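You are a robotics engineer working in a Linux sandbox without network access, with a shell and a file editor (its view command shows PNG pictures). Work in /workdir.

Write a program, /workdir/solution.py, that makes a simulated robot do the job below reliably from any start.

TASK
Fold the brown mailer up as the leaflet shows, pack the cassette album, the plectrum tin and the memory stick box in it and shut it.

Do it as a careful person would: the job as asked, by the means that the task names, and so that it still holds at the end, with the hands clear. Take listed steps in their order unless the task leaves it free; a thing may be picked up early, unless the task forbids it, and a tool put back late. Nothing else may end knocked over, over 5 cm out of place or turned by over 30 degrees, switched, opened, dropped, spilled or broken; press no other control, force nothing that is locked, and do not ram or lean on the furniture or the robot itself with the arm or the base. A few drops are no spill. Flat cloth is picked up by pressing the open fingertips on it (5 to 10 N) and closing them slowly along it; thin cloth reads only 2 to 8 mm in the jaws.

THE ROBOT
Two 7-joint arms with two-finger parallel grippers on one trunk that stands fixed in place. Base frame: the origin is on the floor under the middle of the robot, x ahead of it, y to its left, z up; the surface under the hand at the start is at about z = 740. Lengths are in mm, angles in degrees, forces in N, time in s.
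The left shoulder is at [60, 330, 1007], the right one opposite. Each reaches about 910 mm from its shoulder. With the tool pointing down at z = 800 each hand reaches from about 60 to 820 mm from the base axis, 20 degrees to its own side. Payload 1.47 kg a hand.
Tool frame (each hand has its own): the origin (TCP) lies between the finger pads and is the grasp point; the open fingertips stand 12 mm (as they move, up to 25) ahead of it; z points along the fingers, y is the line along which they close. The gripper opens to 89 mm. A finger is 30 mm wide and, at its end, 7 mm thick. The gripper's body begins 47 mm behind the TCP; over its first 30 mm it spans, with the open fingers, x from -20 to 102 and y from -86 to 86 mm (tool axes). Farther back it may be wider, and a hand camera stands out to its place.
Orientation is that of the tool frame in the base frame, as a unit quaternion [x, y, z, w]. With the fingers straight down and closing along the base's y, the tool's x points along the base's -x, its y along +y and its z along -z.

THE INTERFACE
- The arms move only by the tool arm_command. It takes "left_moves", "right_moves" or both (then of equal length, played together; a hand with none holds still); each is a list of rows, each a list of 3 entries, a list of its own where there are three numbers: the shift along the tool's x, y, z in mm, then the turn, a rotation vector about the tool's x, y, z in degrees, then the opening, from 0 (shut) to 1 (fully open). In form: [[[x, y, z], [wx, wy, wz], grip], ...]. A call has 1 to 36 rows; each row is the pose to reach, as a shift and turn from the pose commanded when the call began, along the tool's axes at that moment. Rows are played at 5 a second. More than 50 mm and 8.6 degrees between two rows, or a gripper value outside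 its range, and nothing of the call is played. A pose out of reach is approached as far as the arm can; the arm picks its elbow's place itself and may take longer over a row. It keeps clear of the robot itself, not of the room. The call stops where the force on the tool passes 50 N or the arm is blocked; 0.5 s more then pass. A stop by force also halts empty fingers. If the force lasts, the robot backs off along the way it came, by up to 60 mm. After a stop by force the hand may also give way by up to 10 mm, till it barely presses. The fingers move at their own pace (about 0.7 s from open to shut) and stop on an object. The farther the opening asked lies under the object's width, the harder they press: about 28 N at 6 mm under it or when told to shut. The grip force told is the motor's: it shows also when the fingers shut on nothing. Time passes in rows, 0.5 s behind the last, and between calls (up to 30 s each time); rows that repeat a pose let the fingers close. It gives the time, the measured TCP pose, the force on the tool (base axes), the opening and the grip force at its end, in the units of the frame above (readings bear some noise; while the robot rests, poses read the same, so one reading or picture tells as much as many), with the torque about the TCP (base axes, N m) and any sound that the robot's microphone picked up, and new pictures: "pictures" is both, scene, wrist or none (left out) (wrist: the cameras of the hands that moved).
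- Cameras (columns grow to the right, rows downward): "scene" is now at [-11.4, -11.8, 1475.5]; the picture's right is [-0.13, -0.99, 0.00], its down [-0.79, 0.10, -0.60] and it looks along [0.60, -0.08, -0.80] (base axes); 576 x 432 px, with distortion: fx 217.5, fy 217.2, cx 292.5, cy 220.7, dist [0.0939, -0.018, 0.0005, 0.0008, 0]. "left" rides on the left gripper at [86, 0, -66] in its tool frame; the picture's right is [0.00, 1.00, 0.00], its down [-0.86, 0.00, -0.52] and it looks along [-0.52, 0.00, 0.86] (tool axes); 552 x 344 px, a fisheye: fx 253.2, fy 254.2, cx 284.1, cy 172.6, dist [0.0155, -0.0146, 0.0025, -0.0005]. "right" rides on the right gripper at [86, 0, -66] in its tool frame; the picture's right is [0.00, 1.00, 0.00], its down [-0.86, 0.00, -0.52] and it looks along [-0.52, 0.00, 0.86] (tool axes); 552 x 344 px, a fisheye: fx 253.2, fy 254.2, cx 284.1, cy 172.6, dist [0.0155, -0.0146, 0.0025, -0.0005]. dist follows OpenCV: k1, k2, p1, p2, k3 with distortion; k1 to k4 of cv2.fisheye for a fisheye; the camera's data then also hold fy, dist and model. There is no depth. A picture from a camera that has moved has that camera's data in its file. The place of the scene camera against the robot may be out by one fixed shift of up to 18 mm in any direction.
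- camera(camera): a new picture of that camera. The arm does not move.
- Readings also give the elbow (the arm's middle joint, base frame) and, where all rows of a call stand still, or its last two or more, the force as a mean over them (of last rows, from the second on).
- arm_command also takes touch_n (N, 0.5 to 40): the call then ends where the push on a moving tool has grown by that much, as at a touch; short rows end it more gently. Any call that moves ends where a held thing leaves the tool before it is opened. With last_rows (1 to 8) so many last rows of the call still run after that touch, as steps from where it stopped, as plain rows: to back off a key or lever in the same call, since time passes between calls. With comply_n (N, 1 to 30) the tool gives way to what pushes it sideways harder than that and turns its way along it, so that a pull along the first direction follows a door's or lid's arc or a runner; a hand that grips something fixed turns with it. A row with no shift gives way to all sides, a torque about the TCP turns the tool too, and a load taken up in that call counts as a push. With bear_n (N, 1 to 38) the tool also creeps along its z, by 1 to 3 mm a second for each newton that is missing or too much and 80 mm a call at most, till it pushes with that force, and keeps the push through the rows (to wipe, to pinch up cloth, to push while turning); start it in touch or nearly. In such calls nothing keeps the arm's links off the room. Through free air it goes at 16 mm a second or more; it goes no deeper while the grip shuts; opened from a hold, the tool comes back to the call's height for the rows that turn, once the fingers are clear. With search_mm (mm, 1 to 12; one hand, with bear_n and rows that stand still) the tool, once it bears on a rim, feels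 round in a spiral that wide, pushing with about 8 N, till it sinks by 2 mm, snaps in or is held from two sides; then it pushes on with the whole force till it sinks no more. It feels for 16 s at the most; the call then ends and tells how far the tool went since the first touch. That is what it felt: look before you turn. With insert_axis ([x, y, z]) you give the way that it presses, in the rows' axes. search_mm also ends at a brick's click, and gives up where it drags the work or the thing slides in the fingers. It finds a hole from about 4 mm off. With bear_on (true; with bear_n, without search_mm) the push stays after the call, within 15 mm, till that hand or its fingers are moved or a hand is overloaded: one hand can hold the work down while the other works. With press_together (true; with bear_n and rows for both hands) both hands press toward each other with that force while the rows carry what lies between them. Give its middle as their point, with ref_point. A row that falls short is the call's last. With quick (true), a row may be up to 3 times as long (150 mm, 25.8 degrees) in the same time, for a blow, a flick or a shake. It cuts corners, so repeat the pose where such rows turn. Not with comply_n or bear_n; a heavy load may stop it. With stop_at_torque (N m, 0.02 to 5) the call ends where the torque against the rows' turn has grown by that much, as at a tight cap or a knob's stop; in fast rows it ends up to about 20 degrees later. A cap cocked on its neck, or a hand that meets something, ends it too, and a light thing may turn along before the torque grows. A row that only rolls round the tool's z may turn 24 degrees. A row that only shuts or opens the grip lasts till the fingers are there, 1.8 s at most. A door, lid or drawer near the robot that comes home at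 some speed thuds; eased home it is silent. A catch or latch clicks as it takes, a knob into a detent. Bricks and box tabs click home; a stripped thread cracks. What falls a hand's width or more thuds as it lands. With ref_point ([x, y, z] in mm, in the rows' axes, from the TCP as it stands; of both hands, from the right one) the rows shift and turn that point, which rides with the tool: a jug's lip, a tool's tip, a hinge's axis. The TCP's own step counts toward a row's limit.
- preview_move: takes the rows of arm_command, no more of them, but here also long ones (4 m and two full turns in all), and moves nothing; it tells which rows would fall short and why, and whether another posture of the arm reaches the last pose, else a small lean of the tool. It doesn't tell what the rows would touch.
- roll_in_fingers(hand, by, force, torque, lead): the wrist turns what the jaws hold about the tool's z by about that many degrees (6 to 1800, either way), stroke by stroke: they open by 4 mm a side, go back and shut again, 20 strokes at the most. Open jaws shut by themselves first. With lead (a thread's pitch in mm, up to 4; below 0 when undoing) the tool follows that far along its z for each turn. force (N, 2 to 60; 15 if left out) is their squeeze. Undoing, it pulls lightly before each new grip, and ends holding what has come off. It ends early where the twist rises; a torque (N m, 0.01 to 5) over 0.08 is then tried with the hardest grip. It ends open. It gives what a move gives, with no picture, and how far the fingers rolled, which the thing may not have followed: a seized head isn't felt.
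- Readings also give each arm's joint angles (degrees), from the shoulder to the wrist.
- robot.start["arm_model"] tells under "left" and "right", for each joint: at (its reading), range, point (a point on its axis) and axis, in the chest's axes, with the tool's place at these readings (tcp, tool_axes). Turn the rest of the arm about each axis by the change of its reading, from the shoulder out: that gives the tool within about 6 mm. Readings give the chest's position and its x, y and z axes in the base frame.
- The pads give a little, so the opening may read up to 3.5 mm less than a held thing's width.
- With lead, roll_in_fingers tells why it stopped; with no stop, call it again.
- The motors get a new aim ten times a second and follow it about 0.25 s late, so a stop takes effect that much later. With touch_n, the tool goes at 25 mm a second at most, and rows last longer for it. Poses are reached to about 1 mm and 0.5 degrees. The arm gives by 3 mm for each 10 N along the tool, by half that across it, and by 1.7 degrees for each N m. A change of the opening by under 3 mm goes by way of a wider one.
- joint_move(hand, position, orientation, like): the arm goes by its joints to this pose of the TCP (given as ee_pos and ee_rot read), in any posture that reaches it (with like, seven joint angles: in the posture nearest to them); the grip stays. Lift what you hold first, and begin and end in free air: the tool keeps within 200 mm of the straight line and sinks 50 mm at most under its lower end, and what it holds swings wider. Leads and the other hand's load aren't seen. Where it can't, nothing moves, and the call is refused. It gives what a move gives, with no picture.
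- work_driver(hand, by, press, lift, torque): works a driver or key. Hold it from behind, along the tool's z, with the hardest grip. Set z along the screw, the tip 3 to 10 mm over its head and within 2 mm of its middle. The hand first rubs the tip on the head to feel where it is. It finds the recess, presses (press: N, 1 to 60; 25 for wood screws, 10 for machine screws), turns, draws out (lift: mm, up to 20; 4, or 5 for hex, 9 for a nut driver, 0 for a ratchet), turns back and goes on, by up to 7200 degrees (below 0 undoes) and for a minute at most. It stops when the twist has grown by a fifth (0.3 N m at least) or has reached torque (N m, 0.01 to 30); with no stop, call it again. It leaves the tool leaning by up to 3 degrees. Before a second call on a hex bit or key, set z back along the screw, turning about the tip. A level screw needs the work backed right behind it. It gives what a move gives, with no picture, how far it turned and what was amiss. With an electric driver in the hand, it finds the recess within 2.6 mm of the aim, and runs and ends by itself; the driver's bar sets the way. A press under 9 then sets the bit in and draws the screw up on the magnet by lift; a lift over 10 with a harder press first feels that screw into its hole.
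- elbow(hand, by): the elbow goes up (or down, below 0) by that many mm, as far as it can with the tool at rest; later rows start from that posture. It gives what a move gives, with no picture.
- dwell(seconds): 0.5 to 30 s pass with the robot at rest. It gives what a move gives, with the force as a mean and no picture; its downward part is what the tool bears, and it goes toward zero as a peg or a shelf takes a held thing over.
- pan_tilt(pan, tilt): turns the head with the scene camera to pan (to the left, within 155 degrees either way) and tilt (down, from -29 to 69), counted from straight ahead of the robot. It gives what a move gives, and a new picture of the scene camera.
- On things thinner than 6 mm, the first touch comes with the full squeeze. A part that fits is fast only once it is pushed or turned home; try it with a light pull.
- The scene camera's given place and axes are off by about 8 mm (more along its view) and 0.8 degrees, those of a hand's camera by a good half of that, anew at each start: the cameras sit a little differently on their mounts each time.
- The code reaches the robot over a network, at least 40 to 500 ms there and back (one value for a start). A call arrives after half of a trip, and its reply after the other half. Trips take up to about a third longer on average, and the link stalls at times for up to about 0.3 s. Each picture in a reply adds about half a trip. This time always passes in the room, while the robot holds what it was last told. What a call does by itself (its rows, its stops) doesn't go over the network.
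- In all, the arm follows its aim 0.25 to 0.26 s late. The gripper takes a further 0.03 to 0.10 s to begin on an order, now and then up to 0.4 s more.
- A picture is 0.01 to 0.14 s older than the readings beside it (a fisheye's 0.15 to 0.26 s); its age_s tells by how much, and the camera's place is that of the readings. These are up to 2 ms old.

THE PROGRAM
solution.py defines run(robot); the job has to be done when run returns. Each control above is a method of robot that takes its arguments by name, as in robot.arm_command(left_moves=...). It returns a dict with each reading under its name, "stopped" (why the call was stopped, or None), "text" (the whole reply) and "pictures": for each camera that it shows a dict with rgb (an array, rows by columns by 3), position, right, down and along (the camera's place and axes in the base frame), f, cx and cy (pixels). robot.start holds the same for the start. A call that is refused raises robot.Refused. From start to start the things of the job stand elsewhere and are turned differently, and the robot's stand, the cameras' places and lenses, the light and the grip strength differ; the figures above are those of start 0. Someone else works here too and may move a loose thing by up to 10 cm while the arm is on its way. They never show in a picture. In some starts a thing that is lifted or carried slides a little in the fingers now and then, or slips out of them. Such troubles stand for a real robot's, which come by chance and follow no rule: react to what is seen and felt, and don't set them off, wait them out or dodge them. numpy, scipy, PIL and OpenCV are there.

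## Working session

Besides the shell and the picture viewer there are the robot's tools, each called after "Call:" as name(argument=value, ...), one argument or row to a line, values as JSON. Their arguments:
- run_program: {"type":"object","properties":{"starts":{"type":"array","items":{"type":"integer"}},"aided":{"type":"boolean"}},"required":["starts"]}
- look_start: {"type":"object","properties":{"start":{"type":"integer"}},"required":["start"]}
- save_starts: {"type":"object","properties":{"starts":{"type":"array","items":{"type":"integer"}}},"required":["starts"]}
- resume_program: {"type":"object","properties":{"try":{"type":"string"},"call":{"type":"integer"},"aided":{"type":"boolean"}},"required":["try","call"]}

Start 0 reads:
t: 0.0
left_ee_pos: [451.4, 102.5, 1040.8]
left_ee_rot: [0.0, 1.0, 0.0, 0.0]
left_force: [0.2, -0.2, -0.7]
left_wrist_torque: [0.0, -0.01, -0.04]
left_opening: 88.7
left_grasp_force: 0.1
left_joint angles: [28.8, -5.2, 1.3, 110.5, 0.1, 74.7, -149.9]
left_elbow: [82.5, 317.2, 1306.8]
right_ee_pos: [298.8, -253.0, 1012.9]
right_ee_rot: [0.0, 1.0, 0.0, 0.0]
right_force: [0.3, -0.3, 0.0]
right_wrist_torque: [0.03, 0.01, -0.04]
right_opening: 89.0
right_grasp_force: 0.1
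right_joint angles: [57.4, -53.7, -27.0, 145.9, -21.6, 84.9, -137.4]
right_elbow: [-31.7, -516.4, 1216.4]
chest position: [-0.1, -0.1, 1006.9]
chest axes: [[1.0, 0.0, 0.0], [0.0, 1.0, 0.0], [0.0, 0.0, 1.0]]
head pan, tilt: [-7.4, 52.9]
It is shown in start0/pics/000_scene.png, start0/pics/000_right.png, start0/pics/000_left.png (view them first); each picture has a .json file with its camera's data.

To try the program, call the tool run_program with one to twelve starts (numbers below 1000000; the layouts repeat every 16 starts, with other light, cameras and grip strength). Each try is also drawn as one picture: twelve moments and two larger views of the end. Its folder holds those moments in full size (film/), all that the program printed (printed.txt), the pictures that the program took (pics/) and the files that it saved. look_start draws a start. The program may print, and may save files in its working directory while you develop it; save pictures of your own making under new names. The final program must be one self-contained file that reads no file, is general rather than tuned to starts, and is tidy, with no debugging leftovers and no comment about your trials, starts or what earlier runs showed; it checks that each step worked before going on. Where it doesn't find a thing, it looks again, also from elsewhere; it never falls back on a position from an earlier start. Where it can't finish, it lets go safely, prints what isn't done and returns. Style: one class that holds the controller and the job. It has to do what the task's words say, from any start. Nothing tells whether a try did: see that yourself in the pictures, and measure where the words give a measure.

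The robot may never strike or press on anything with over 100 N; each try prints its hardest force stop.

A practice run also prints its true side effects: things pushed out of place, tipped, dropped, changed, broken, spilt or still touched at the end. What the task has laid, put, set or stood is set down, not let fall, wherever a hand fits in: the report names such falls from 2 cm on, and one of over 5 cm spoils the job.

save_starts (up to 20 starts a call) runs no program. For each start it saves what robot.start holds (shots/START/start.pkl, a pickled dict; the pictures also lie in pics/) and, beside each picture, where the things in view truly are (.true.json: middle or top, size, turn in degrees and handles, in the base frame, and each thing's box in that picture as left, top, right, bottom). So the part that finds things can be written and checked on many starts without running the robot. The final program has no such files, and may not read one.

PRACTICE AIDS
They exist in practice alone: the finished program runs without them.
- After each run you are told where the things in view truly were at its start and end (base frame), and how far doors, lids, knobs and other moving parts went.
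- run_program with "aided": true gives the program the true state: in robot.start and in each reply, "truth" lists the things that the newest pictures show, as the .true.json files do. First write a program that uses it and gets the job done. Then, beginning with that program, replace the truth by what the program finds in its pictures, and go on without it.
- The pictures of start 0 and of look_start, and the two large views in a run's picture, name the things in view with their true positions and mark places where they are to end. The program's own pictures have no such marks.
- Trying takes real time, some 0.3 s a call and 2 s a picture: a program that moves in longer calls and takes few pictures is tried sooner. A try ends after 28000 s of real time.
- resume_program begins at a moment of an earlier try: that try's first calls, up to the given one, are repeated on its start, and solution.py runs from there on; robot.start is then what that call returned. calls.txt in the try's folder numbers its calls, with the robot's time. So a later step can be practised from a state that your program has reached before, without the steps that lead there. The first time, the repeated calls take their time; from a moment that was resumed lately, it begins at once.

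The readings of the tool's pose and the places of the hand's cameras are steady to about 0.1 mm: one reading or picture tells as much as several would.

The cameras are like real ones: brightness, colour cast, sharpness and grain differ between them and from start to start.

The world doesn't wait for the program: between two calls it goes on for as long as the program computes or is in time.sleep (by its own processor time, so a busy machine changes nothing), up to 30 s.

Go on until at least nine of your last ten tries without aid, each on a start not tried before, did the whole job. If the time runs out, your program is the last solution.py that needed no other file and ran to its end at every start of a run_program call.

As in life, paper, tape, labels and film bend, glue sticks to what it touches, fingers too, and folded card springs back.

```bash
cd /workdir; ls -laR . | head -50; cat start0/pics/*.json; nproc; free -g; python3 -V; pip list 2>/dev/null
```

```text
.:
total 16
drwxr-xr-x  4 agent agent 4096 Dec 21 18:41 .
drwxr-xr-x 22 root  root  4096 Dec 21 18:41 ..
drwxr-xr-x  2 agent agent 4096 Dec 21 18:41 pics
drwxr-xr-x  3 agent agent 4096 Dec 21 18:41 start0

./pics:
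total 8
drwxr-xr-x 2 agent agent 4096 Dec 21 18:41 .
drwxr-xr-x 4 agent agent 4096 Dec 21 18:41 ..

./start0:
total 12
drwxr-xr-x 3 agent agent 4096 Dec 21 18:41 .
drwxr-xr-x 4 agent agent 4096 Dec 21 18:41 ..
drwxr-xr-x 2 agent agent 4096 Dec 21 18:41 pics

./start0/pics:
total 904
drwxr-xr-x 2 agent agent   4096 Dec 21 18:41 .
drwxr-xr-x 3 agent agent   4096 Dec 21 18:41 ..
-rw-r--r-- 1 agent agent    271 Jan  1  1970 000_left.json
-rw-r--r-- 1 agent agent 271847 Jan  1  1970 000_left.png
-rw-r--r-- 1 agent agent    271 Jan  1  1970 000_right.json
-rw-r--r-- 1 agent agent 282182 Jan  1  1970 000_right.png
-rw-r--r-- 1 agent agent    271 Jan  1  1970 000_scene.json
-rw-r--r-- 1 agent agent 346521 Jan  1  1970 000_scene.png
{"position": [364.7, 103.3, 1107.2], "right": [0.0011, 1.0, 0.0005], "down": [0.8549, -0.0012, 0.5188], "along": [0.5188, -0.0002, -0.8549], "f": 253.2, "cx": 284.1, "cy": 172.6, "fy": 254.2, "dist": [0.0155, -0.0146, 0.0025, -0.0005], "model": "fisheye", "age_s": 0.215}{"position": [212.1, -253.4, 1079.5], "right": [0.0008, 1.0, -0.0005], "down": [0.855, -0.0004, 0.5187], "along": [0.5187, -0.0008, -0.855], "f": 253.2, "cx": 284.1, "cy": 172.6, "fy": 254.2, "dist": [0.0155, -0.0146, 0.0025, -0.0005], "model": "fisheye", "age_s": 0.205}{"position": [-11.4, -11.8, 1475.5], "right": [-0.129, -0.9916, 0.0], "down": [-0.7911, 0.103, -0.6029], "along": [0.5979, -0.0778, -0.7978], "f": 217.5, "cx": 292.5, "cy": 220.7, "fy": 217.2, "dist": [0.0939, -0.018, 0.0005, 0.0008, 0], "model": "radial", "age_s": 0.02}2
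               total        used        free      shared  buff/cache   available
Mem:               3           0           3           0           0           3
Swap:              0           0           0
Python 3.13.15
```

View /workdir/start0/pics/000_scene.png

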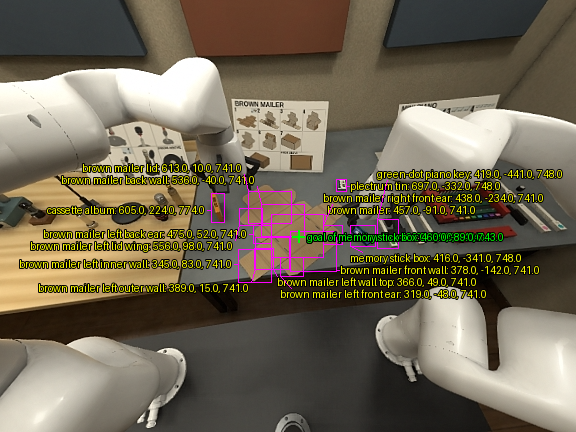

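View /workdir/start0/pics/000_left.png

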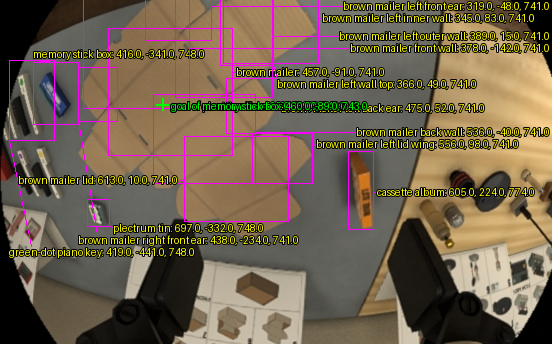

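View /workdir/start0/pics/000_right.png

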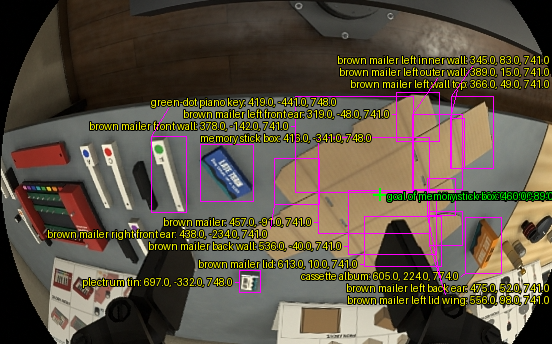

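Call:
save_starts(
  starts=[0,1,2,3,4,5,6,7,8,9,10,11,12,13,14,15],
)

```text
shots/0: start.pkl, pics/000_scene.true.json, pics/000_right.true.json, pics/000_left.true.json
shots/1: start.pkl, pics/000_scene.true.json, pics/000_right.true.json, pics/000_left.true.json
shots/2: start.pkl, pics/000_scene.true.json, pics/000_right.true.json, pics/000_left.true.json
shots/3: start.pkl, pics/000_scene.true.json, pics/000_right.true.json, pics/000_left.true.json
shots/4: start.pkl, pics/000_scene.true.json, pics/000_right.true.json, pics/000_left.true.json
shots/5: start.pkl, pics/000_scene.true.json, pics/000_right.true.json, pics/000_left.true.json
shots/6: start.pkl, pics/000_scene.true.json, pics/000_right.true.json, pics/000_left.true.json
shots/7: start.pkl, pics/000_scene.true.json, pics/000_right.true.json, pics/000_left.true.json
shots/8: start.pkl, pics/000_scene.true.json, pics/000_right.true.json, pics/000_left.true.json
shots/9: start.pkl, pics/000_scene.true.json, pics/000_right.true.json, pics/000_left.true.json
shots/10: start.pkl, pics/000_scene.true.json, pics/000_right.true.json, pics/000_left.true.json
shots/11: start.pkl, pics/000_scene.true.json, pics/000_right.true.json, pics/000_left.true.json
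shots/12: start.pkl, pics/000_scene.true.json, pics/000_right.true.json, pics/000_left.true.json
shots/13: start.pkl, pics/000_scene.true.json, pics/000_right.true.json, pics/000_left.true.json
shots/14: start.pkl, pics/000_scene.true.json, pics/000_right.true.json, pics/000_left.true.json
shots/15: start.pkl, pics/000_scene.true.json, pics/000_right.true.json, pics/000_left.true.json
```

```bash
cd /workdir; ls -R shots/0; cat shots/0/pics/000_scene.true.json; echo; python3 -c "
import pickle
d=pickle.load(open('shots/0/start.pkl','rb'))
for k,v in d.items():
    if k=='pictures':
        for c,p in v.items(): print(c,{a:(b if a!='rgb' else b.shape) for a,b in p.items()})
    else: print(k,v)
"
```

```text
shots/0:
pics
start.pkl

shots/0/pics:
000_left.json
000_left.png
000_left.true.json
000_right.json
000_right.png
000_right.true.json
000_scene.json
000_scene.png
000_scene.true.json
{"time_s": 0.0, "things": [{"name": "brown mailer", "centre": [457.0, -91.0, 741.0], "size": [176.0, 113.0, 3.0], "yaw": -57.0, "tilt": 0, "foot_top_z": [740.0, 743.0], "box": [271, 214, 323, 257]}, {"name": "cassette album", "centre": [605.0, 224.0, 774.0], "size": [109.0, 17.0, 69.0], "yaw": 14.0, "tilt": 0, "foot_top_z": [740.0, 809.0], "box": [211, 193, 224, 222]}, {"name": "brown mailer inside", "top": [460.0, -89.0, 743.0], "size": [132.0, 86.0], "yaw": -57.0}, {"name": "plectrum tin", "centre": [697.0, -332.0, 748.0], "size": [62.0, 42.0, 16.0], "yaw": 170.0, "tilt": 0, "foot_top_z": [740.0, 756.0], "box": [336, 179, 346, 191]}, {"name": "memory stick box", "centre": [416.0, -341.0, 748.0], "size": [85.0, 40.0, 16.0], "yaw": 29.0, "tilt": 0, "foot_top_z": [740.0, 756.0], "box": [350, 225, 375, 246]}, {"name": "brown mailer front wall", "centre": [378.0, -142.0, 741.0], "moves": "turns",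 "axis": [-0.54, 0.84, 0.0], "pivot": [409.0, -122.0, 741.0], "now": -0.0, "shut_open": [90.0, 0.0], "box": [290, 231, 336, 271]}, {"name": "brown mailer left back ear", "centre": [475.0, 52.0, 741.0], "handles": [[461.0, 66.0, 741.0]], "moves": "turns", "axis": [0.84, 0.54, 0.0], "pivot": [490.0, 32.0, 741.0], "now": 0.0, "shut_open": [90.0, 0.0], "box": [253, 225, 271, 243]}, {"name": "brown mailer right front ear", "centre": [438.0, -234.0, 741.0], "handles": [[452.0, -248.0, 741.0]], "moves": "turns", "axis": [-0.84, -0.54, 0.0], "pivot": [423.0, -214.0, 741.0], "now": -0.0, "shut_open": [90.0, 0.0], "box": [323, 225, 342, 244]}, {"name": "brown mailer left wall top", "centre": [366.0, 49.0, 741.0], "moves": "turns", "axis": [0.84, 0.54, 0.0], "pivot": [368.0, 46.0, 741.0], "now": 0.0, "shut_open": [90.0, 0.0], "box": [254, 248, 273, 269]}, {"name": "brown mailer left lid wing", "centre": [556.0, 98.0, 741.0], "handles": [[549.0, 128.0, 741.0]], "moves": "turns", "axis": [0.84, 0.54, 0.0], "pivot": [570.0, 74.0, 741.0], "now": 0.0, "shut_open": [90.0, 0.0], "box": [239, 208, 262, 225]}, {"name": "brown mailer left outer wall", "centre": [389.0, 15.0, 741.0], "moves": "turns", "axis": [0.84, 0.54, 0.0], "pivot": [409.0, -17.0, 741.0], "now": -0.0, "shut_open": [90.0, 0.0], "box": [255, 237, 289, 269]}, {"name": "brown mailer left inner wall", "centre": [345.0, 83.0, 741.0], "handles": [[329.0, 108.0, 741.0]], "moves": "turns", "axis": [0.84, 0.54, 0.0], "pivot": [365.0, 52.0, 741.0], "now": 0.0, "shut_open": [90.0, 0.0], "box": [238, 249, 271, 282]}, {"name": "brown mailer left front ear", "centre": [319.0, -48.0, 741.0], "handles": [[312.0, -30.0, 741.0]], "moves": "turns", "axis": [0.84, 0.54, 0.0], "pivot": [331.0, -71.0, 741.0], "now": -0.0, "shut_open": [90.0, 0.0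], "box": [280, 257, 303, 276]}, {"name": "green-dot piano key", "centre": [419.0, -441.0, 748.0], "size": [22.0, 135.0, 16.0], "yaw": -88.0, "tilt": 0, "foot_top_z": [740.0, 756.0], "box": [377, 219, 398, 248]}, {"name": "brown mailer back wall", "centre": [536.0, -40.0, 741.0], "moves": "turns", "axis": [0.54, -0.84, 0.0], "pivot": [504.0, -61.0, 741.0], "now": -0.0, "shut_open": [90.0, 0.0], "box": [261, 204, 304, 236]}, {"name": "brown mailer lid", "centre": [613.0, 10.0, 741.0], "moves": "turns", "axis": [0.54, -0.84, 0.0], "pivot": [567.0, -20.0, 741.0], "now": -0.0, "shut_open": [90.0, 0.0], "box": [248, 191, 291, 223]}]}
stopped None
text t: 0.0
left_ee_pos: [451.4, 102.5, 1040.8]
left_ee_rot: [0.0, 1.0, 0.0, 0.0]
left_force: [0.2, -0.2, -0.7]
left_wrist_torque: [0.0, -0.01, -0.04]
left_opening: 88.7
left_grasp_force: 0.1
left_joint angles: [28.8, -5.2, 1.3, 110.5, 0.1, 74.7, -149.9]
left_elbow: [82.5, 317.2, 1306.8]
right_ee_pos: [298.8, -253.0, 1012.9]
right_ee_rot: [0.0, 1.0, 0.0, 0.0]
right_force: [0.3, -0.3, 0.0]
right_wrist_torque: [0.03, 0.01, -0.04]
right_opening: 89.0
right_grasp_force: 0.1
right_joint angles: [57.4, -53.7, -27.0, 145.9, -21.6, 84.9, -137.4]
right_elbow: [-31.7, -516.4, 1216.4]
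chest position: [-0.1, -0.1, 1006.9]
chest axes: [[1.0, 0.0, 0.0], [0.0, 1.0, 0.0], [0.0, 0.0, 1.0]]
head pan, tilt: [-7.4, 52.9]
t 0.0
left_ee_pos [451.4, 102.5, 1040.8]
left_ee_rot [0.0, 1.0, 0.0, 0.0]
left_force [0.2, -0.2, -0.7]
left_wrist_torque [0.0, -0.01, -0.04]
left_opening 88.7
left_grasp_force 0.1
left_joint angles [28.8, -5.2, 1.3, 110.5, 0.1, 74.7, -149.9]
left_elbow [82.5, 317.2, 1306.8]
right_ee_pos [298.8, -253.0, 1012.9]
right_ee_rot [0.0, 1.0, 0.0, 0.0]
right_force [0.3, -0.3, 0.0]
right_wrist_torque [0.03, 0.01, -0.04]
right_opening 89.0
right_grasp_force 0.1
right_joint angles [57.4, -53.7, -27.0, 145.9, -21.6, 84.9, -137.4]
right_elbow [-31.7, -516.4, 1216.4]
chest position [-0.1, -0.1, 1006.9]
chest axes [[1.0, 0.0, 0.0], [0.0, 1.0, 0.0], [0.0, 0.0, 1.0]]
head pan, tilt [-7.4, 52.9]
scene {'position': array([ -11.4,  -11.8, 1475.5]), 'right': array([-0.129 , -0.9916,  0.    ]), 'down': array([-0.7911,  0.103 , -0.6029]), 'along': array([ 0.5979, -0.0778, -0.7978]), 'f': 217.5, 'cx': 292.5, 'cy': 220.7, 'fy': 217.2, 'dist': array([ 0.0939, -0.018 ,  0.0005,  0.0008,  0.    ]), 'model': 'radial', 'age_s': 0.02, 'rgb': (432, 576, 3)}
right {'position': array([ 212.1, -253.4, 1079.5]), 'right': array([ 8.e-04,  1.e+00, -5.e-04]), 'down': array([ 8.550e-01, -4.000e-04,  5.187e-01]), 'along': array([ 5.187e-01, -8.000e-04, -8.550e-01]), 'f': 253.2, 'cx': 284.1, 'cy': 172.6, 'fy': 254.2, 'dist': array([ 0.0155, -0.0146,  0.0025, -0.0005]), 'model': 'fisheye', 'age_s': 0.205, 'rgb': (344, 552, 3)}
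left {'position': array([ 364.7,  103.3, 1107.2]), 'right': array([1.1e-03, 1.0e+00, 5.0e-04]), 'down': array([ 0.8549, -0.0012,  0.5188]), 'along': array([ 5.188e-01, -2.000e-04, -8.549e-01]), 'f': 253.2, 'cx': 284.1, 'cy': 172.6, 'fy': 254.2, 'dist': array([ 0.0155, -0.0146,  0.0025, -0.0005]), 'model': 'fisheye', 'age_s': 0.215, 'rgb': (344, 552, 3)}
arm_model {'left': {'at': [28.79, -5.2, 1.32, 110.54, 0.07, 74.66, -149.91], 'range': [[-175.0, 175.0], [-116.0, 118.0], [-175.0, 175.0], [-3.0, 181.0], [-175.0, 175.0], [-95.0, 178.0], [-175.0, 175.0]], 'point': [[60.0, 330.0, 0.0], [60.0, 330.0, 0.0], [36.7, 342.8, 291.8], [81.9, 316.6, 296.6], [385.4, 140.6, 280.7], [385.4, 140.6, 280.7], [451.2, 102.6, 183.7]], 'axis': [[0.0, 0.0, -1.0], [0.4816, 0.8764, 0.0], [0.0795, -0.0437, -0.9959], [0.5016, 0.8651, 0.0021], [-0.8346, 0.4832, 0.2645], [0.5013, 0.8653, 0.0008], [-0.0005, -0.0007, 1.0]], 'slides': [False, False, False, False, False, False, False], 'tcp': [451.3, 102.7, 33.9], 'tool_axes': [[-1.0, 0.0, -0.0005], [0.0, 1.0, 0.0007], [0.0005, 0.0007, -1.0]]}, 'right': {'at': [57.38, -53.7, -27.04, 145.92, -21.58, 84.95, -137.43], 'range': [[-175.0, 175.0], [-116.0, 118.0], [-175.0, 175.0], [-3.0, 181.0], [-175.0, 175.0], [-95.0, 178.0], [-175.0, 175.0]], 'point': [[60.0, -330.0, 0.0], [60.0, -330.0, 0.0], [-67.3, -528.9, 173.5], [-32.2, -518.4, 211.2], [243.0, -304.4, 252.8], [243.0, -304.4, 252.8], [299.0, -253.0, 155.8]], 'axis': [[0.0, 0.0, 1.0], [-0.8423, 0.539, 0.0], [-0.4344, -0.6788, 0.5921], [-0.6052, 0.7068, 0.3664], [0.7336, 0.6738, -0.0881], [-0.6764, 0.7365, -0.0001], [0.0, -0.0001, -1.0]], 'slides': [False, False, False, False, False, False, False], 'tcp': [299.0, -253.0, 6.0], 'tool_axes': [[-1.0, 0.0001, 0.0], [0.0001, 1.0, -0.0001], [0.0, -0.0001, -1.0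]]}}
```

```bash
cd /workdir; cat > tools_view.py <<'E'
import sys
from PIL import Image
def up(src,dst,s=2,box=None):
    im=Image.open(src).convert('RGB')
    if box: im=im.crop(box)
    im.resize((int(im.width*s),int(im.height*s)),Image.LANCZOS).save(dst)
def sheet(srcs,dst,cols=3,s=1,box=None):
    from PIL import ImageDraw
    ims=[Image.open(x).convert('RGB') for x in srcs]
    if box: ims=[i.crop(box) for i in ims]
    ims=[i.resize((int(i.width*s),int(i.height*s)),Image.LANCZOS) for i in ims]
    w=max(i.width for i in ims);h=max(i.height for i in ims)
    rows=(len(ims)+cols-1)//cols
    o=Image.new('RGB',(w*cols,h*rows))
    for k,i in enumerate(ims):
        o.paste(i,((k%cols)*w,(k//cols)*h))
        ImageDraw.Draw(o).text(((k%cols)*w+3,(k//cols)*h+3),'/'.join(srcs[k].split('/')[-3:]),fill=(255,255,0))
    o.save(dst)
E
mkdir -p v; python3 -c "
from tools_view import *
sheet(['shots/%d/pics/000_scene.png'%i for i in range(16)],'v/a.png',4,1.3,(120,70,480,330))
up('shots/0/pics/000_right.png','v/b.png',3)
"
python3 - <<'E'
import json
for s in range(16):
    th={}
    for c in ['scene','left','right']:
        for t in json.load(open(f'/workdir/shots/{s}/pics/000_{c}.true.json'))['things']: th[t['name']]=t
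    print('start',s)
    for n,t in th.items():
        if 'moves' in t: continue
        print('   ',n,t.get('centre',t.get('top')),t['size'],t['yaw'],t.get('tilt'))
E
```

```text
start 0
    brown mailer [457.0, -91.0, 741.0] [176.0, 113.0, 3.0] -57.0 0
    cassette album [605.0, 224.0, 774.0] [109.0, 17.0, 69.0] 14.0 0
    brown mailer inside [460.0, -89.0, 743.0] [132.0, 86.0] -57.0 None
    plectrum tin [697.0, -332.0, 748.0] [62.0, 42.0, 16.0] 170.0 0
    memory stick box [416.0, -341.0, 748.0] [85.0, 40.0, 16.0] 29.0 0
    green-dot piano key [419.0, -441.0, 748.0] [22.0, 135.0, 16.0] -88.0 0
start 1
    brown mailer [440.0, -29.0, 741.0] [176.0, 113.0, 3.0] -99.0 0
    cassette album [639.0, 195.0, 774.0] [109.0, 17.0, 69.0] -32.0 0
    brown mailer inside [444.0, -30.0, 743.0] [132.0, 86.0] -99.0 None
    plectrum tin [521.0, -358.0, 748.0] [62.0, 42.0, 16.0] 122.0 0
    memory stick box [392.0, -361.0, 748.0] [85.0, 40.0, 16.0] 141.0 0
    green-dot piano key [370.0, -441.0, 748.0] [22.0, 135.0, 16.0] -88.0 0
start 2
    brown mailer [502.0, 99.0, 741.0] [176.0, 113.0, 3.0] -105.0 0
    cassette album [769.0, 272.0, 774.0] [109.0, 17.0, 69.0] -34.0 0
    brown mailer inside [506.0, 98.0, 743.0] [132.0, 86.0] -105.0 None
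    plectrum tin [553.0, -129.0, 748.0] [62.0, 42.0, 16.0] 42.0 0
    memory stick box [522.0, -217.0, 748.0] [85.0, 40.0, 16.0] 23.0 0
start 3
    brown mailer [375.0, 81.0, 741.0] [176.0, 113.0, 3.0] -78.0 0
    cassette album [490.0, 367.0, 774.0] [109.0, 17.0, 69.0] -24.0 0
    brown mailer inside [379.0, 82.0, 743.0] [132.0, 86.0] -78.0 None
    plectrum tin [305.0, -125.0, 748.0] [62.0, 42.0, 16.0] 96.0 0
    memory stick box [640.0, -194.0, 748.0] [85.0, 40.0, 16.0] 30.0 0
start 4
    brown mailer [465.0, -108.0, 741.0] [176.0, 113.0, 3.0] -96.0 0
    cassette album [680.0, 163.0, 774.0] [109.0, 17.0, 69.0] -20.0 0
    brown mailer inside [469.0, -109.0, 743.0] [132.0, 86.0] -96.0 None
    plectrum tin [628.0, -349.0, 748.0] [62.0, 42.0, 16.0] -155.0 0
    memory stick box [530.0, -354.0, 748.0] [85.0, 40.0, 16.0] -99.0 0
start 5
    brown mailer [350.0, 21.0, 741.0] [176.0, 113.0, 3.0] -108.0 0
    cassette album [579.0, 330.0, 774.0] [109.0, 17.0, 69.0] -32.0 0
    brown mailer inside [354.0, 19.0, 743.0] [132.0, 86.0] -108.0 None
    plectrum tin [633.0, -265.0, 748.0] [62.0, 42.0, 16.0] -140.0 0
    memory stick box [424.0, -240.0, 748.0] [85.0, 40.0, 16.0] 9.0 0
    microphone body [620.0, 490.0, 799.0] [30.0, 29.0, 119.0] -90.0 0
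start 6
    brown mailer [539.0, 29.0, 741.0] [176.0, 113.0, 3.0] -102.0 0
    cassette album [694.0, 200.0, 774.0] [109.0, 17.0, 69.0] -29.0 0
    brown mailer inside [543.0, 28.0, 743.0] [132.0, 86.0] -102.0 None
    plectrum tin [468.0, -345.0, 748.0] [62.0, 42.0, 16.0] 103.0 0
    memory stick box [675.0, -238.0, 748.0] [85.0, 40.0, 16.0] 62.0 0
    green-dot piano key [470.0, -440.0, 748.0] [22.0, 135.0, 16.0] -88.0 0
start 7
    brown mailer [555.0, 129.0, 741.0] [176.0, 113.0, 3.0] -108.0 0
    cassette album [668.0, 421.0, 774.0] [109.0, 17.0, 69.0] -12.0 0
    brown mailer inside [559.0, 127.0, 743.0] [132.0, 86.0] -108.0 None
    plectrum tin [683.0, -122.0, 748.0] [62.0, 42.0, 16.0] -76.0 0
    memory stick box [424.0, -164.0, 748.0] [85.0, 40.0, 16.0] 37.0 0
    green-dot piano key [469.0, -291.0, 748.0] [22.0, 135.0, 16.0] -88.0 0
    black piano key [490.0, -342.0, 753.0] [12.0, 94.0, 27.0] -89.0 0
    yellow-dot piano key [639.0, -298.0, 748.0] [22.0, 135.0, 16.0] -90.0 0
start 8
    brown mailer [560.0, 9.0, 741.0] [176.0, 113.0, 3.0] -110.0 0
    cassette album [771.0, 167.0, 774.0] [109.0, 17.0, 69.0] -42.0 0
    brown mailer inside [564.0, 7.0, 743.0] [132.0, 86.0] -110.0 None
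    plectrum tin [746.0, -285.0, 748.0] [62.0, 42.0, 16.0] 20.0 0
    memory stick box [620.0, -357.0, 748.0] [85.0, 40.0, 16.0] -141.0 0
    blue-dot piano key [520.0, -601.0, 748.0] [22.0, 135.0, 16.0] -89.0 0
    cover strip [466.0, -780.0, 749.0] [224.0, 42.0, 18.0] -89.0 0
    red-dot piano key [520.0, -547.0, 748.0] [22.0, 135.0, 16.0] -92.0 0
    black piano key [540.0, -492.0, 753.0] [12.0, 94.0, 27.0] -89.0 0
start 9
    brown mailer [604.0, -122.0, 741.0] [176.0, 113.0, 3.0] -39.0 0
    cassette album [693.0, 179.0, 774.0] [109.0, 17.0, 69.0] 1.0 0
    brown mailer inside [607.0, -119.0, 743.0] [132.0, 86.0] -39.0 None
    plectrum tin [527.0, -392.0, 748.0] [62.0, 42.0, 16.0] 69.0 0
    memory stick box [356.0, -375.0, 748.0] [85.0, 40.0, 16.0] 14.0 0
    green-dot piano key [419.0, -491.0, 748.0] [22.0, 135.0, 16.0] -88.0 0
    black piano key [610.0, -553.0, 753.0] [12.0, 94.0, 27.0] -92.0 0
    yellow-dot piano key [589.0, -498.0, 748.0] [22.0, 135.0, 16.0] -90.0 0
    red-dot piano key [419.0, -597.0, 748.0] [22.0, 135.0, 16.0] -92.0 0
    purple-dot piano key [589.0, -601.0, 748.0] [22.0, 135.0, 16.0] -88.0 0
start 10
    brown mailer [539.0, 55.0, 741.0] [176.0, 113.0, 3.0] -124.0 0
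    cassette album [699.0, 277.0, 774.0] [109.0, 17.0, 69.0] -21.0 0
    brown mailer inside [542.0, 53.0, 743.0] [132.0, 86.0] -124.0 None
    plectrum tin [468.0, -276.0, 748.0] [62.0, 42.0, 16.0] 135.0 0
    memory stick box [604.0, -242.0, 748.0] [85.0, 40.0, 16.0] 58.0 0
    yellow-dot piano key [640.0, -398.0, 748.0] [22.0, 135.0, 16.0] -90.0 0
    green-dot piano key [470.0, -390.0, 748.0] [22.0, 135.0, 16.0] -88.0 0
start 11
    brown mailer [496.0, 123.0, 741.0] [176.0, 113.0, 3.0] -66.0 0
    cassette album [624.0, 366.0, 774.0] [109.0, 17.0, 69.0] -32.0 0
    brown mailer inside [499.0, 125.0, 743.0] [132.0, 86.0] -66.0 None
    plectrum tin [563.0, -238.0, 748.0] [62.0, 42.0, 16.0] 140.0 0
    memory stick box [466.0, -198.0, 748.0] [85.0, 40.0, 16.0] 44.0 0
    green-dot piano key [419.0, -341.0, 748.0] [22.0, 135.0, 16.0] -88.0 0
start 12
    brown mailer [332.0, 104.0, 741.0] [176.0, 113.0, 3.0] -117.0 0
    cassette album [564.0, 294.0, 774.0] [109.0, 17.0, 69.0] -25.0 0
    brown mailer inside [336.0, 102.0, 743.0] [132.0, 86.0] -117.0 None
    plectrum tin [643.0, -117.0, 748.0] [62.0, 42.0, 16.0] -170.0 0
    memory stick box [540.0, -175.0, 748.0] [85.0, 40.0, 16.0] 179.0 0
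    yellow-dot piano key [489.0, -348.0, 748.0] [22.0, 135.0, 16.0] -90.0 0
    black piano key [340.0, -392.0, 753.0] [12.0, 94.0, 27.0] -89.0 0
    purple-dot piano key [489.0, -451.0, 748.0] [22.0, 135.0, 16.0] -88.0 0
    green-dot piano key [319.0, -341.0, 748.0] [22.0, 135.0, 16.0] -88.0 0
    red-dot piano key [319.0, -447.0, 748.0] [22.0, 135.0, 16.0] -92.0 0
start 13
    brown mailer [376.0, 30.0, 741.0] [176.0, 113.0, 3.0] -118.0 0
    cassette album [540.0, 320.0, 774.0] [109.0, 17.0, 69.0] -29.0 0
    brown mailer inside [380.0, 29.0, 743.0] [132.0, 86.0] -118.0 None
    plectrum tin [433.0, -240.0, 748.0] [62.0, 42.0, 16.0] 106.0 0
    memory stick box [247.0, -264.0, 748.0] [85.0, 40.0, 16.0] 103.0 0
    yellow-dot piano key [490.0, -348.0, 748.0] [22.0, 135.0, 16.0] -90.0 0
start 14
    brown mailer [479.0, -59.0, 741.0] [176.0, 113.0, 3.0] -74.0 0
    cassette album [657.0, 246.0, 774.0] [109.0, 17.0, 69.0] -42.0 0
    brown mailer inside [482.0, -58.0, 743.0] [132.0, 86.0] -74.0 None
    plectrum tin [677.0, -274.0, 748.0] [62.0, 42.0, 16.0] -96.0 0
    memory stick box [436.0, -316.0, 748.0] [85.0, 40.0, 16.0] 82.0 0
    yellow-dot piano key [590.0, -448.0, 748.0] [22.0, 135.0, 16.0] -90.0 0
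    black piano key [610.0, -503.0, 753.0] [12.0, 94.0, 27.0] -92.0 0
    green-dot piano key [420.0, -440.0, 748.0] [22.0, 135.0, 16.0] -88.0 0
start 15
    brown mailer [395.0, 49.0, 741.0] [176.0, 113.0, 3.0] -95.0 0
    cassette album [602.0, 230.0, 774.0] [109.0, 17.0, 69.0] -5.0 0
    brown mailer inside [399.0, 49.0, 743.0] [132.0, 86.0] -95.0 None
    plectrum tin [535.0, -210.0, 748.0] [62.0, 42.0, 16.0] -44.0 0
    memory stick box [308.0, -288.0, 748.0] [85.0, 40.0, 16.0] 180.0 0
    yellow-dot piano key [490.0, -398.0, 748.0] [22.0, 135.0, 16.0] -90.0 0
```

View /workdir/v/a.png

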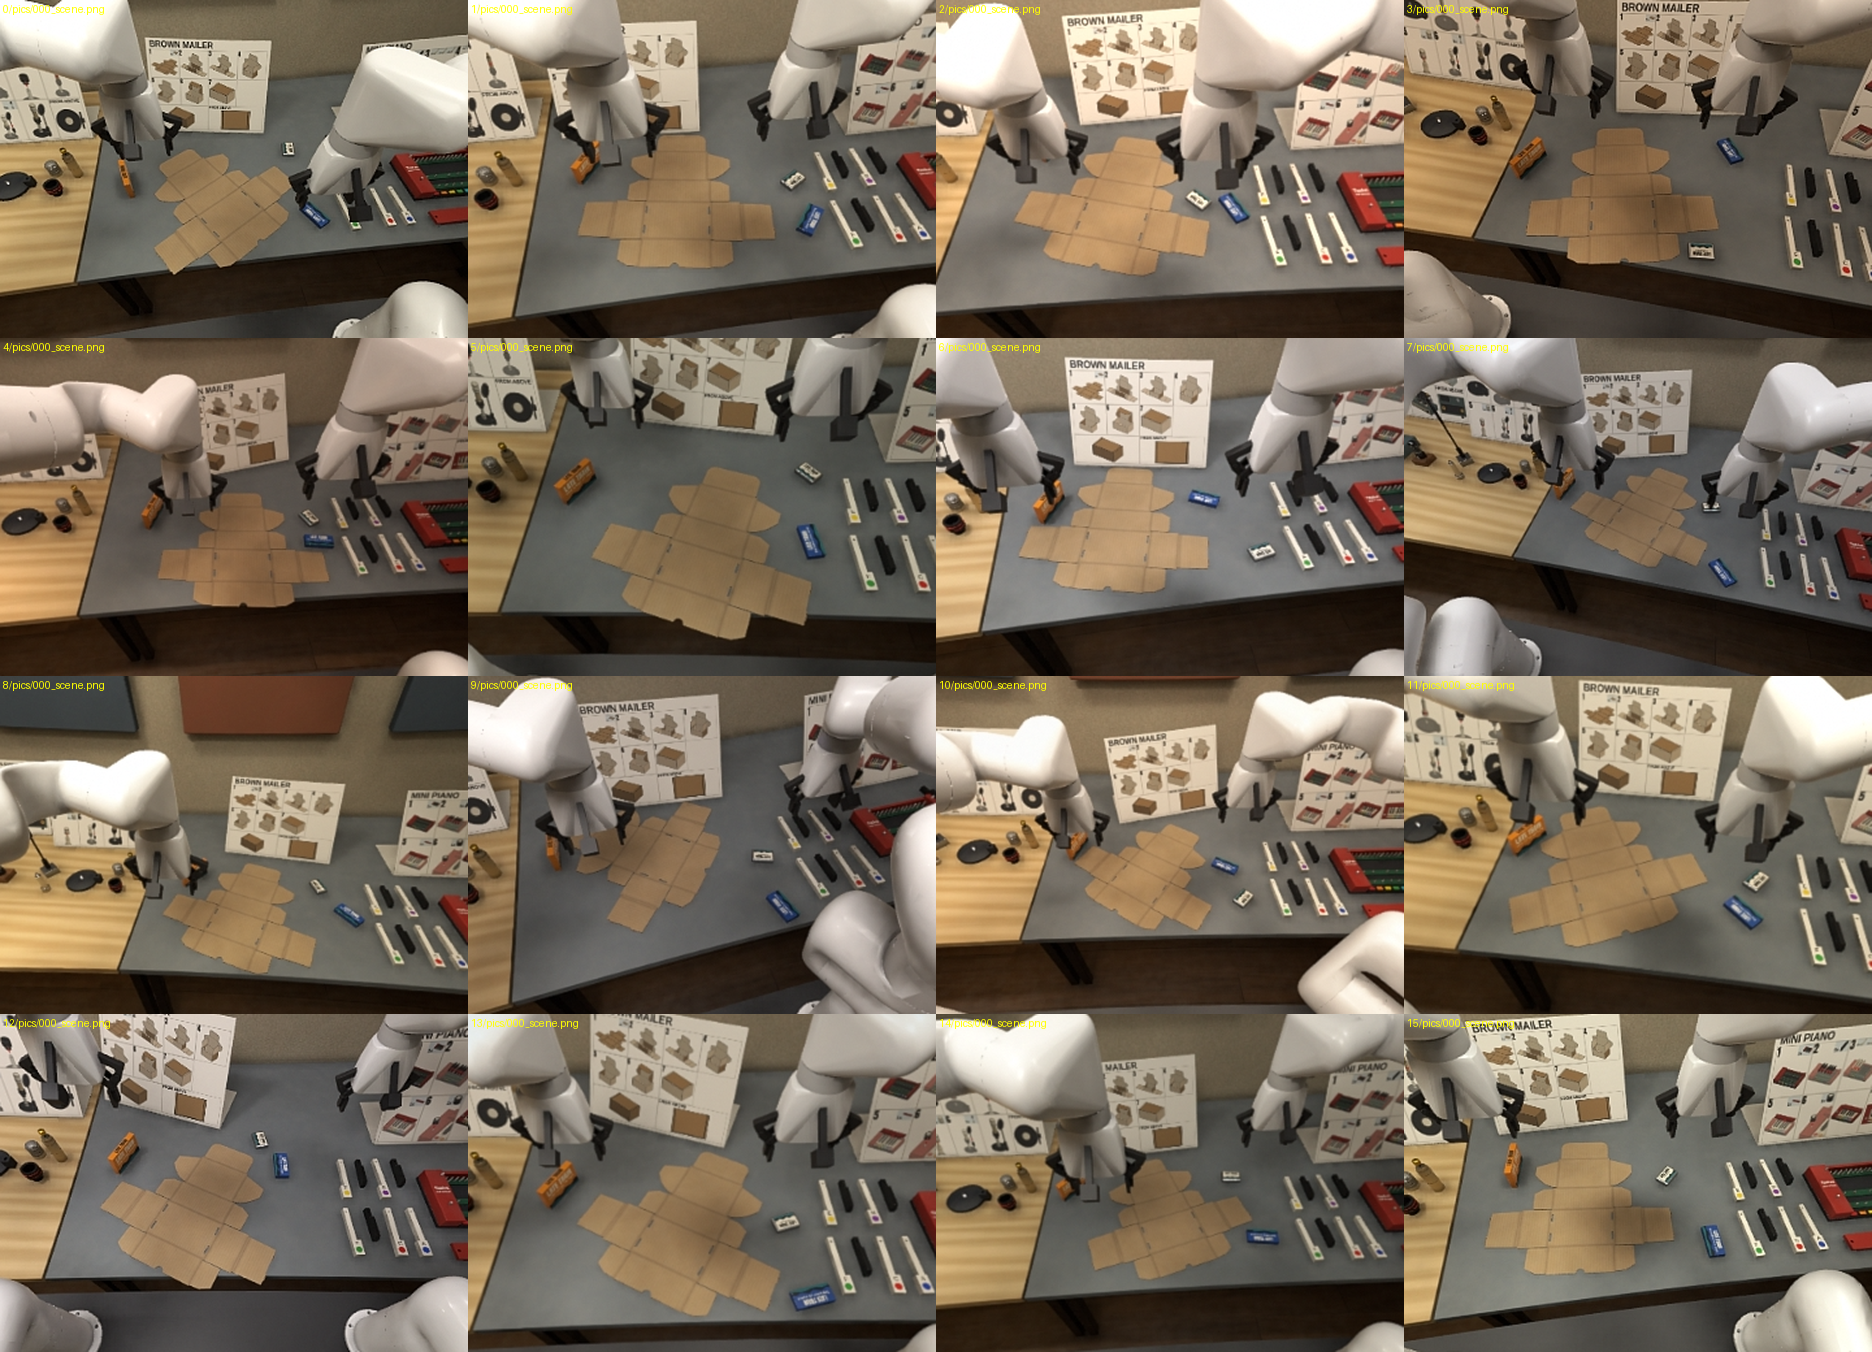

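View /workdir/v/b.png

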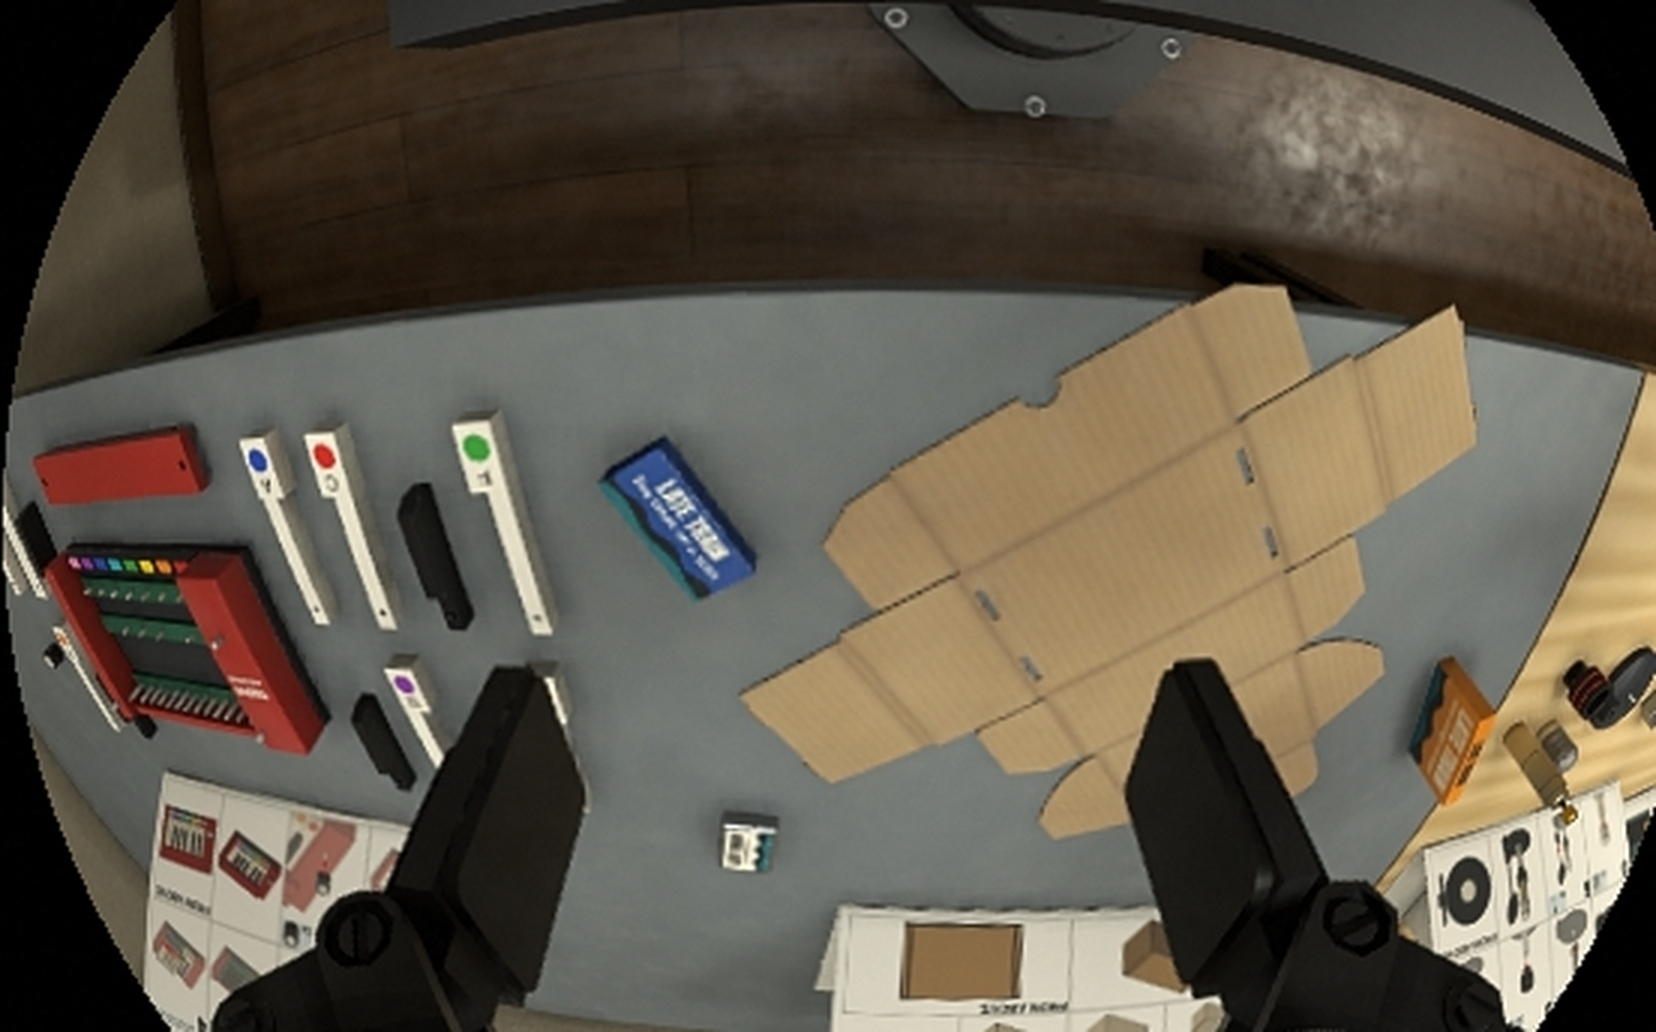

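```bash
cd /workdir; python3 - <<'E'
import json, numpy as np, collections
acc=collections.defaultdict(list)
for s in range(16):
    th={}
    for c in ['scene','left','right']:
        for t in json.load(open(f'/workdir/shots/{s}/pics/000_{c}.true.json'))['things']: th[t['name']]=t
    m=th['brown mailer']; c=np.array(m['centre']); a=np.radians(m['yaw'])
    R=np.array([[np.cos(a),-np.sin(a),0],[np.sin(a),np.cos(a),0],[0,0,1]])
    for n,t in th.items():
        if 'moves' in t and 'mailer' in n:
            acc[n].append(np.r_[R.T@(np.array(t['centre'])-c),R.T@(np.array(t['pivot'])-c),R.T@np.array(t['axis']),R.T@(np.array(t.get('handles',[c])[0])-c),t['shut_open']])
np.set_printoptions(precision=1,suppress=True,linewidth=200)
for n in sorted(acc): print(n.ljust(36),len(acc[n]),np.mean(acc[n],0))
E
cat > solution.py <<'E'
import numpy as np
from scipy.spatial.transform import Rotation as R
def run(robot):
    print([ (t['name'],t.get('centre')) for t in robot.start.get('truth',[])] )
    def q(tilt,roll):
        # tool z tilted forward by tilt
        r=R.from_euler('y',-tilt,degrees=True)*R.from_quat([0,1,0,0])*R.from_euler('z',roll,degrees=True)
        return list(r.as_quat())
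    for p,t in [([700,60,960],30),([780,60,930],40),([780,130,960],40),([780,0,960],40),([780,60,860],40),([780,140,860],40),([780,-20,860],40)]:
        try:
            r=robot.joint_move(hand='left',position=p,orientation=q(t,0))
            print(r['text'])
            r=robot.camera(camera='left')
        except robot.Refused as e: print(e)
    r=robot.pan_tilt(pan=5,tilt=40)
E
```

```text
brown mailer back wall               6 [ 0.2 94.3  0.   0.2 56.2  0.   1.  -0.   0.   0.   0.   0.  90.   0. ]
brown mailer front wall              9 [  0.3 -93.9   0.    0.3 -56.6   0.   -1.    0.    0.    0.    0.    0.   90.    0. ]
brown mailer left back ear           13 [-110.4   92.4    0.   -85.1   94.6    0.    -0.     1.     0.  -129.7   88.6    0.    90.     0. ]
brown mailer left front ear          12 [-110.   -92.8    0.   -84.6  -95.     0.    -0.     1.     0.  -129.1  -89.1    0.    90.     0. ]
brown mailer left inner wall         14 [-207.    -0.4    0.  -170.1   -0.3    0.    -0.     1.     0.  -236.3   -0.5    0.    90.     0. ]
brown mailer left lid wing           4 [-104.8  185.9    0.   -76.7  185.     0.     0.     1.     0.  -134.4  196.4    0.    90.     0. ]
brown mailer left outer wall         15 [-125.9   -0.3    0.   -88.2   -0.3    0.    -0.     1.     0.     0.     0.     0.    90.     0. ]
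brown mailer left wall top           15 [-166.8   -0.3    0.  -163.3   -0.4    0.    -0.     1.     0.     0.     0.     0.    90.     0. ]
brown mailer lid                     3 [  0.3 186.8   0.   -0.  131.4   0.    1.   -0.    0.    0.    0.    0.   90.    0. ]
brown mailer right back ear          8 [110.   93.1   0.   84.8  95.2   0.    0.   -1.    0.  129.2  89.1   0.   90.    0. ]
brown mailer right front ear         9 [110.4 -92.6   0.   85.1 -94.9   0.   -0.   -1.    0.  129.6 -88.8   0.   90.    0. ]
brown mailer right inner wall        10 [207.    0.2   0.  170.3   0.4   0.    0.   -1.    0.  236.4   0.4   0.   90.    0. ]
brown mailer right lid wing          5 [104.9 186.4   0.   76.9 185.2   0.    0.   -1.    0.  134.9 196.4   0.   90.    0. ]
brown mailer right outer wall        10 [126.1   0.2   0.   88.3  -0.    0.    0.   -1.    0.    0.    0.    0.   90.    0. ]
brown mailer right wall top          10 [166.9   0.3   0.  163.4   0.3   0.    0.   -1.    0.    0.    0.    0.   90.    0. ]
brown mailer tuck flap               1 [  0.8 275.8   0.    1.5 241.3   0.    1.   -0.    0.    1.7 302.3   0.   90.    0. ]
```

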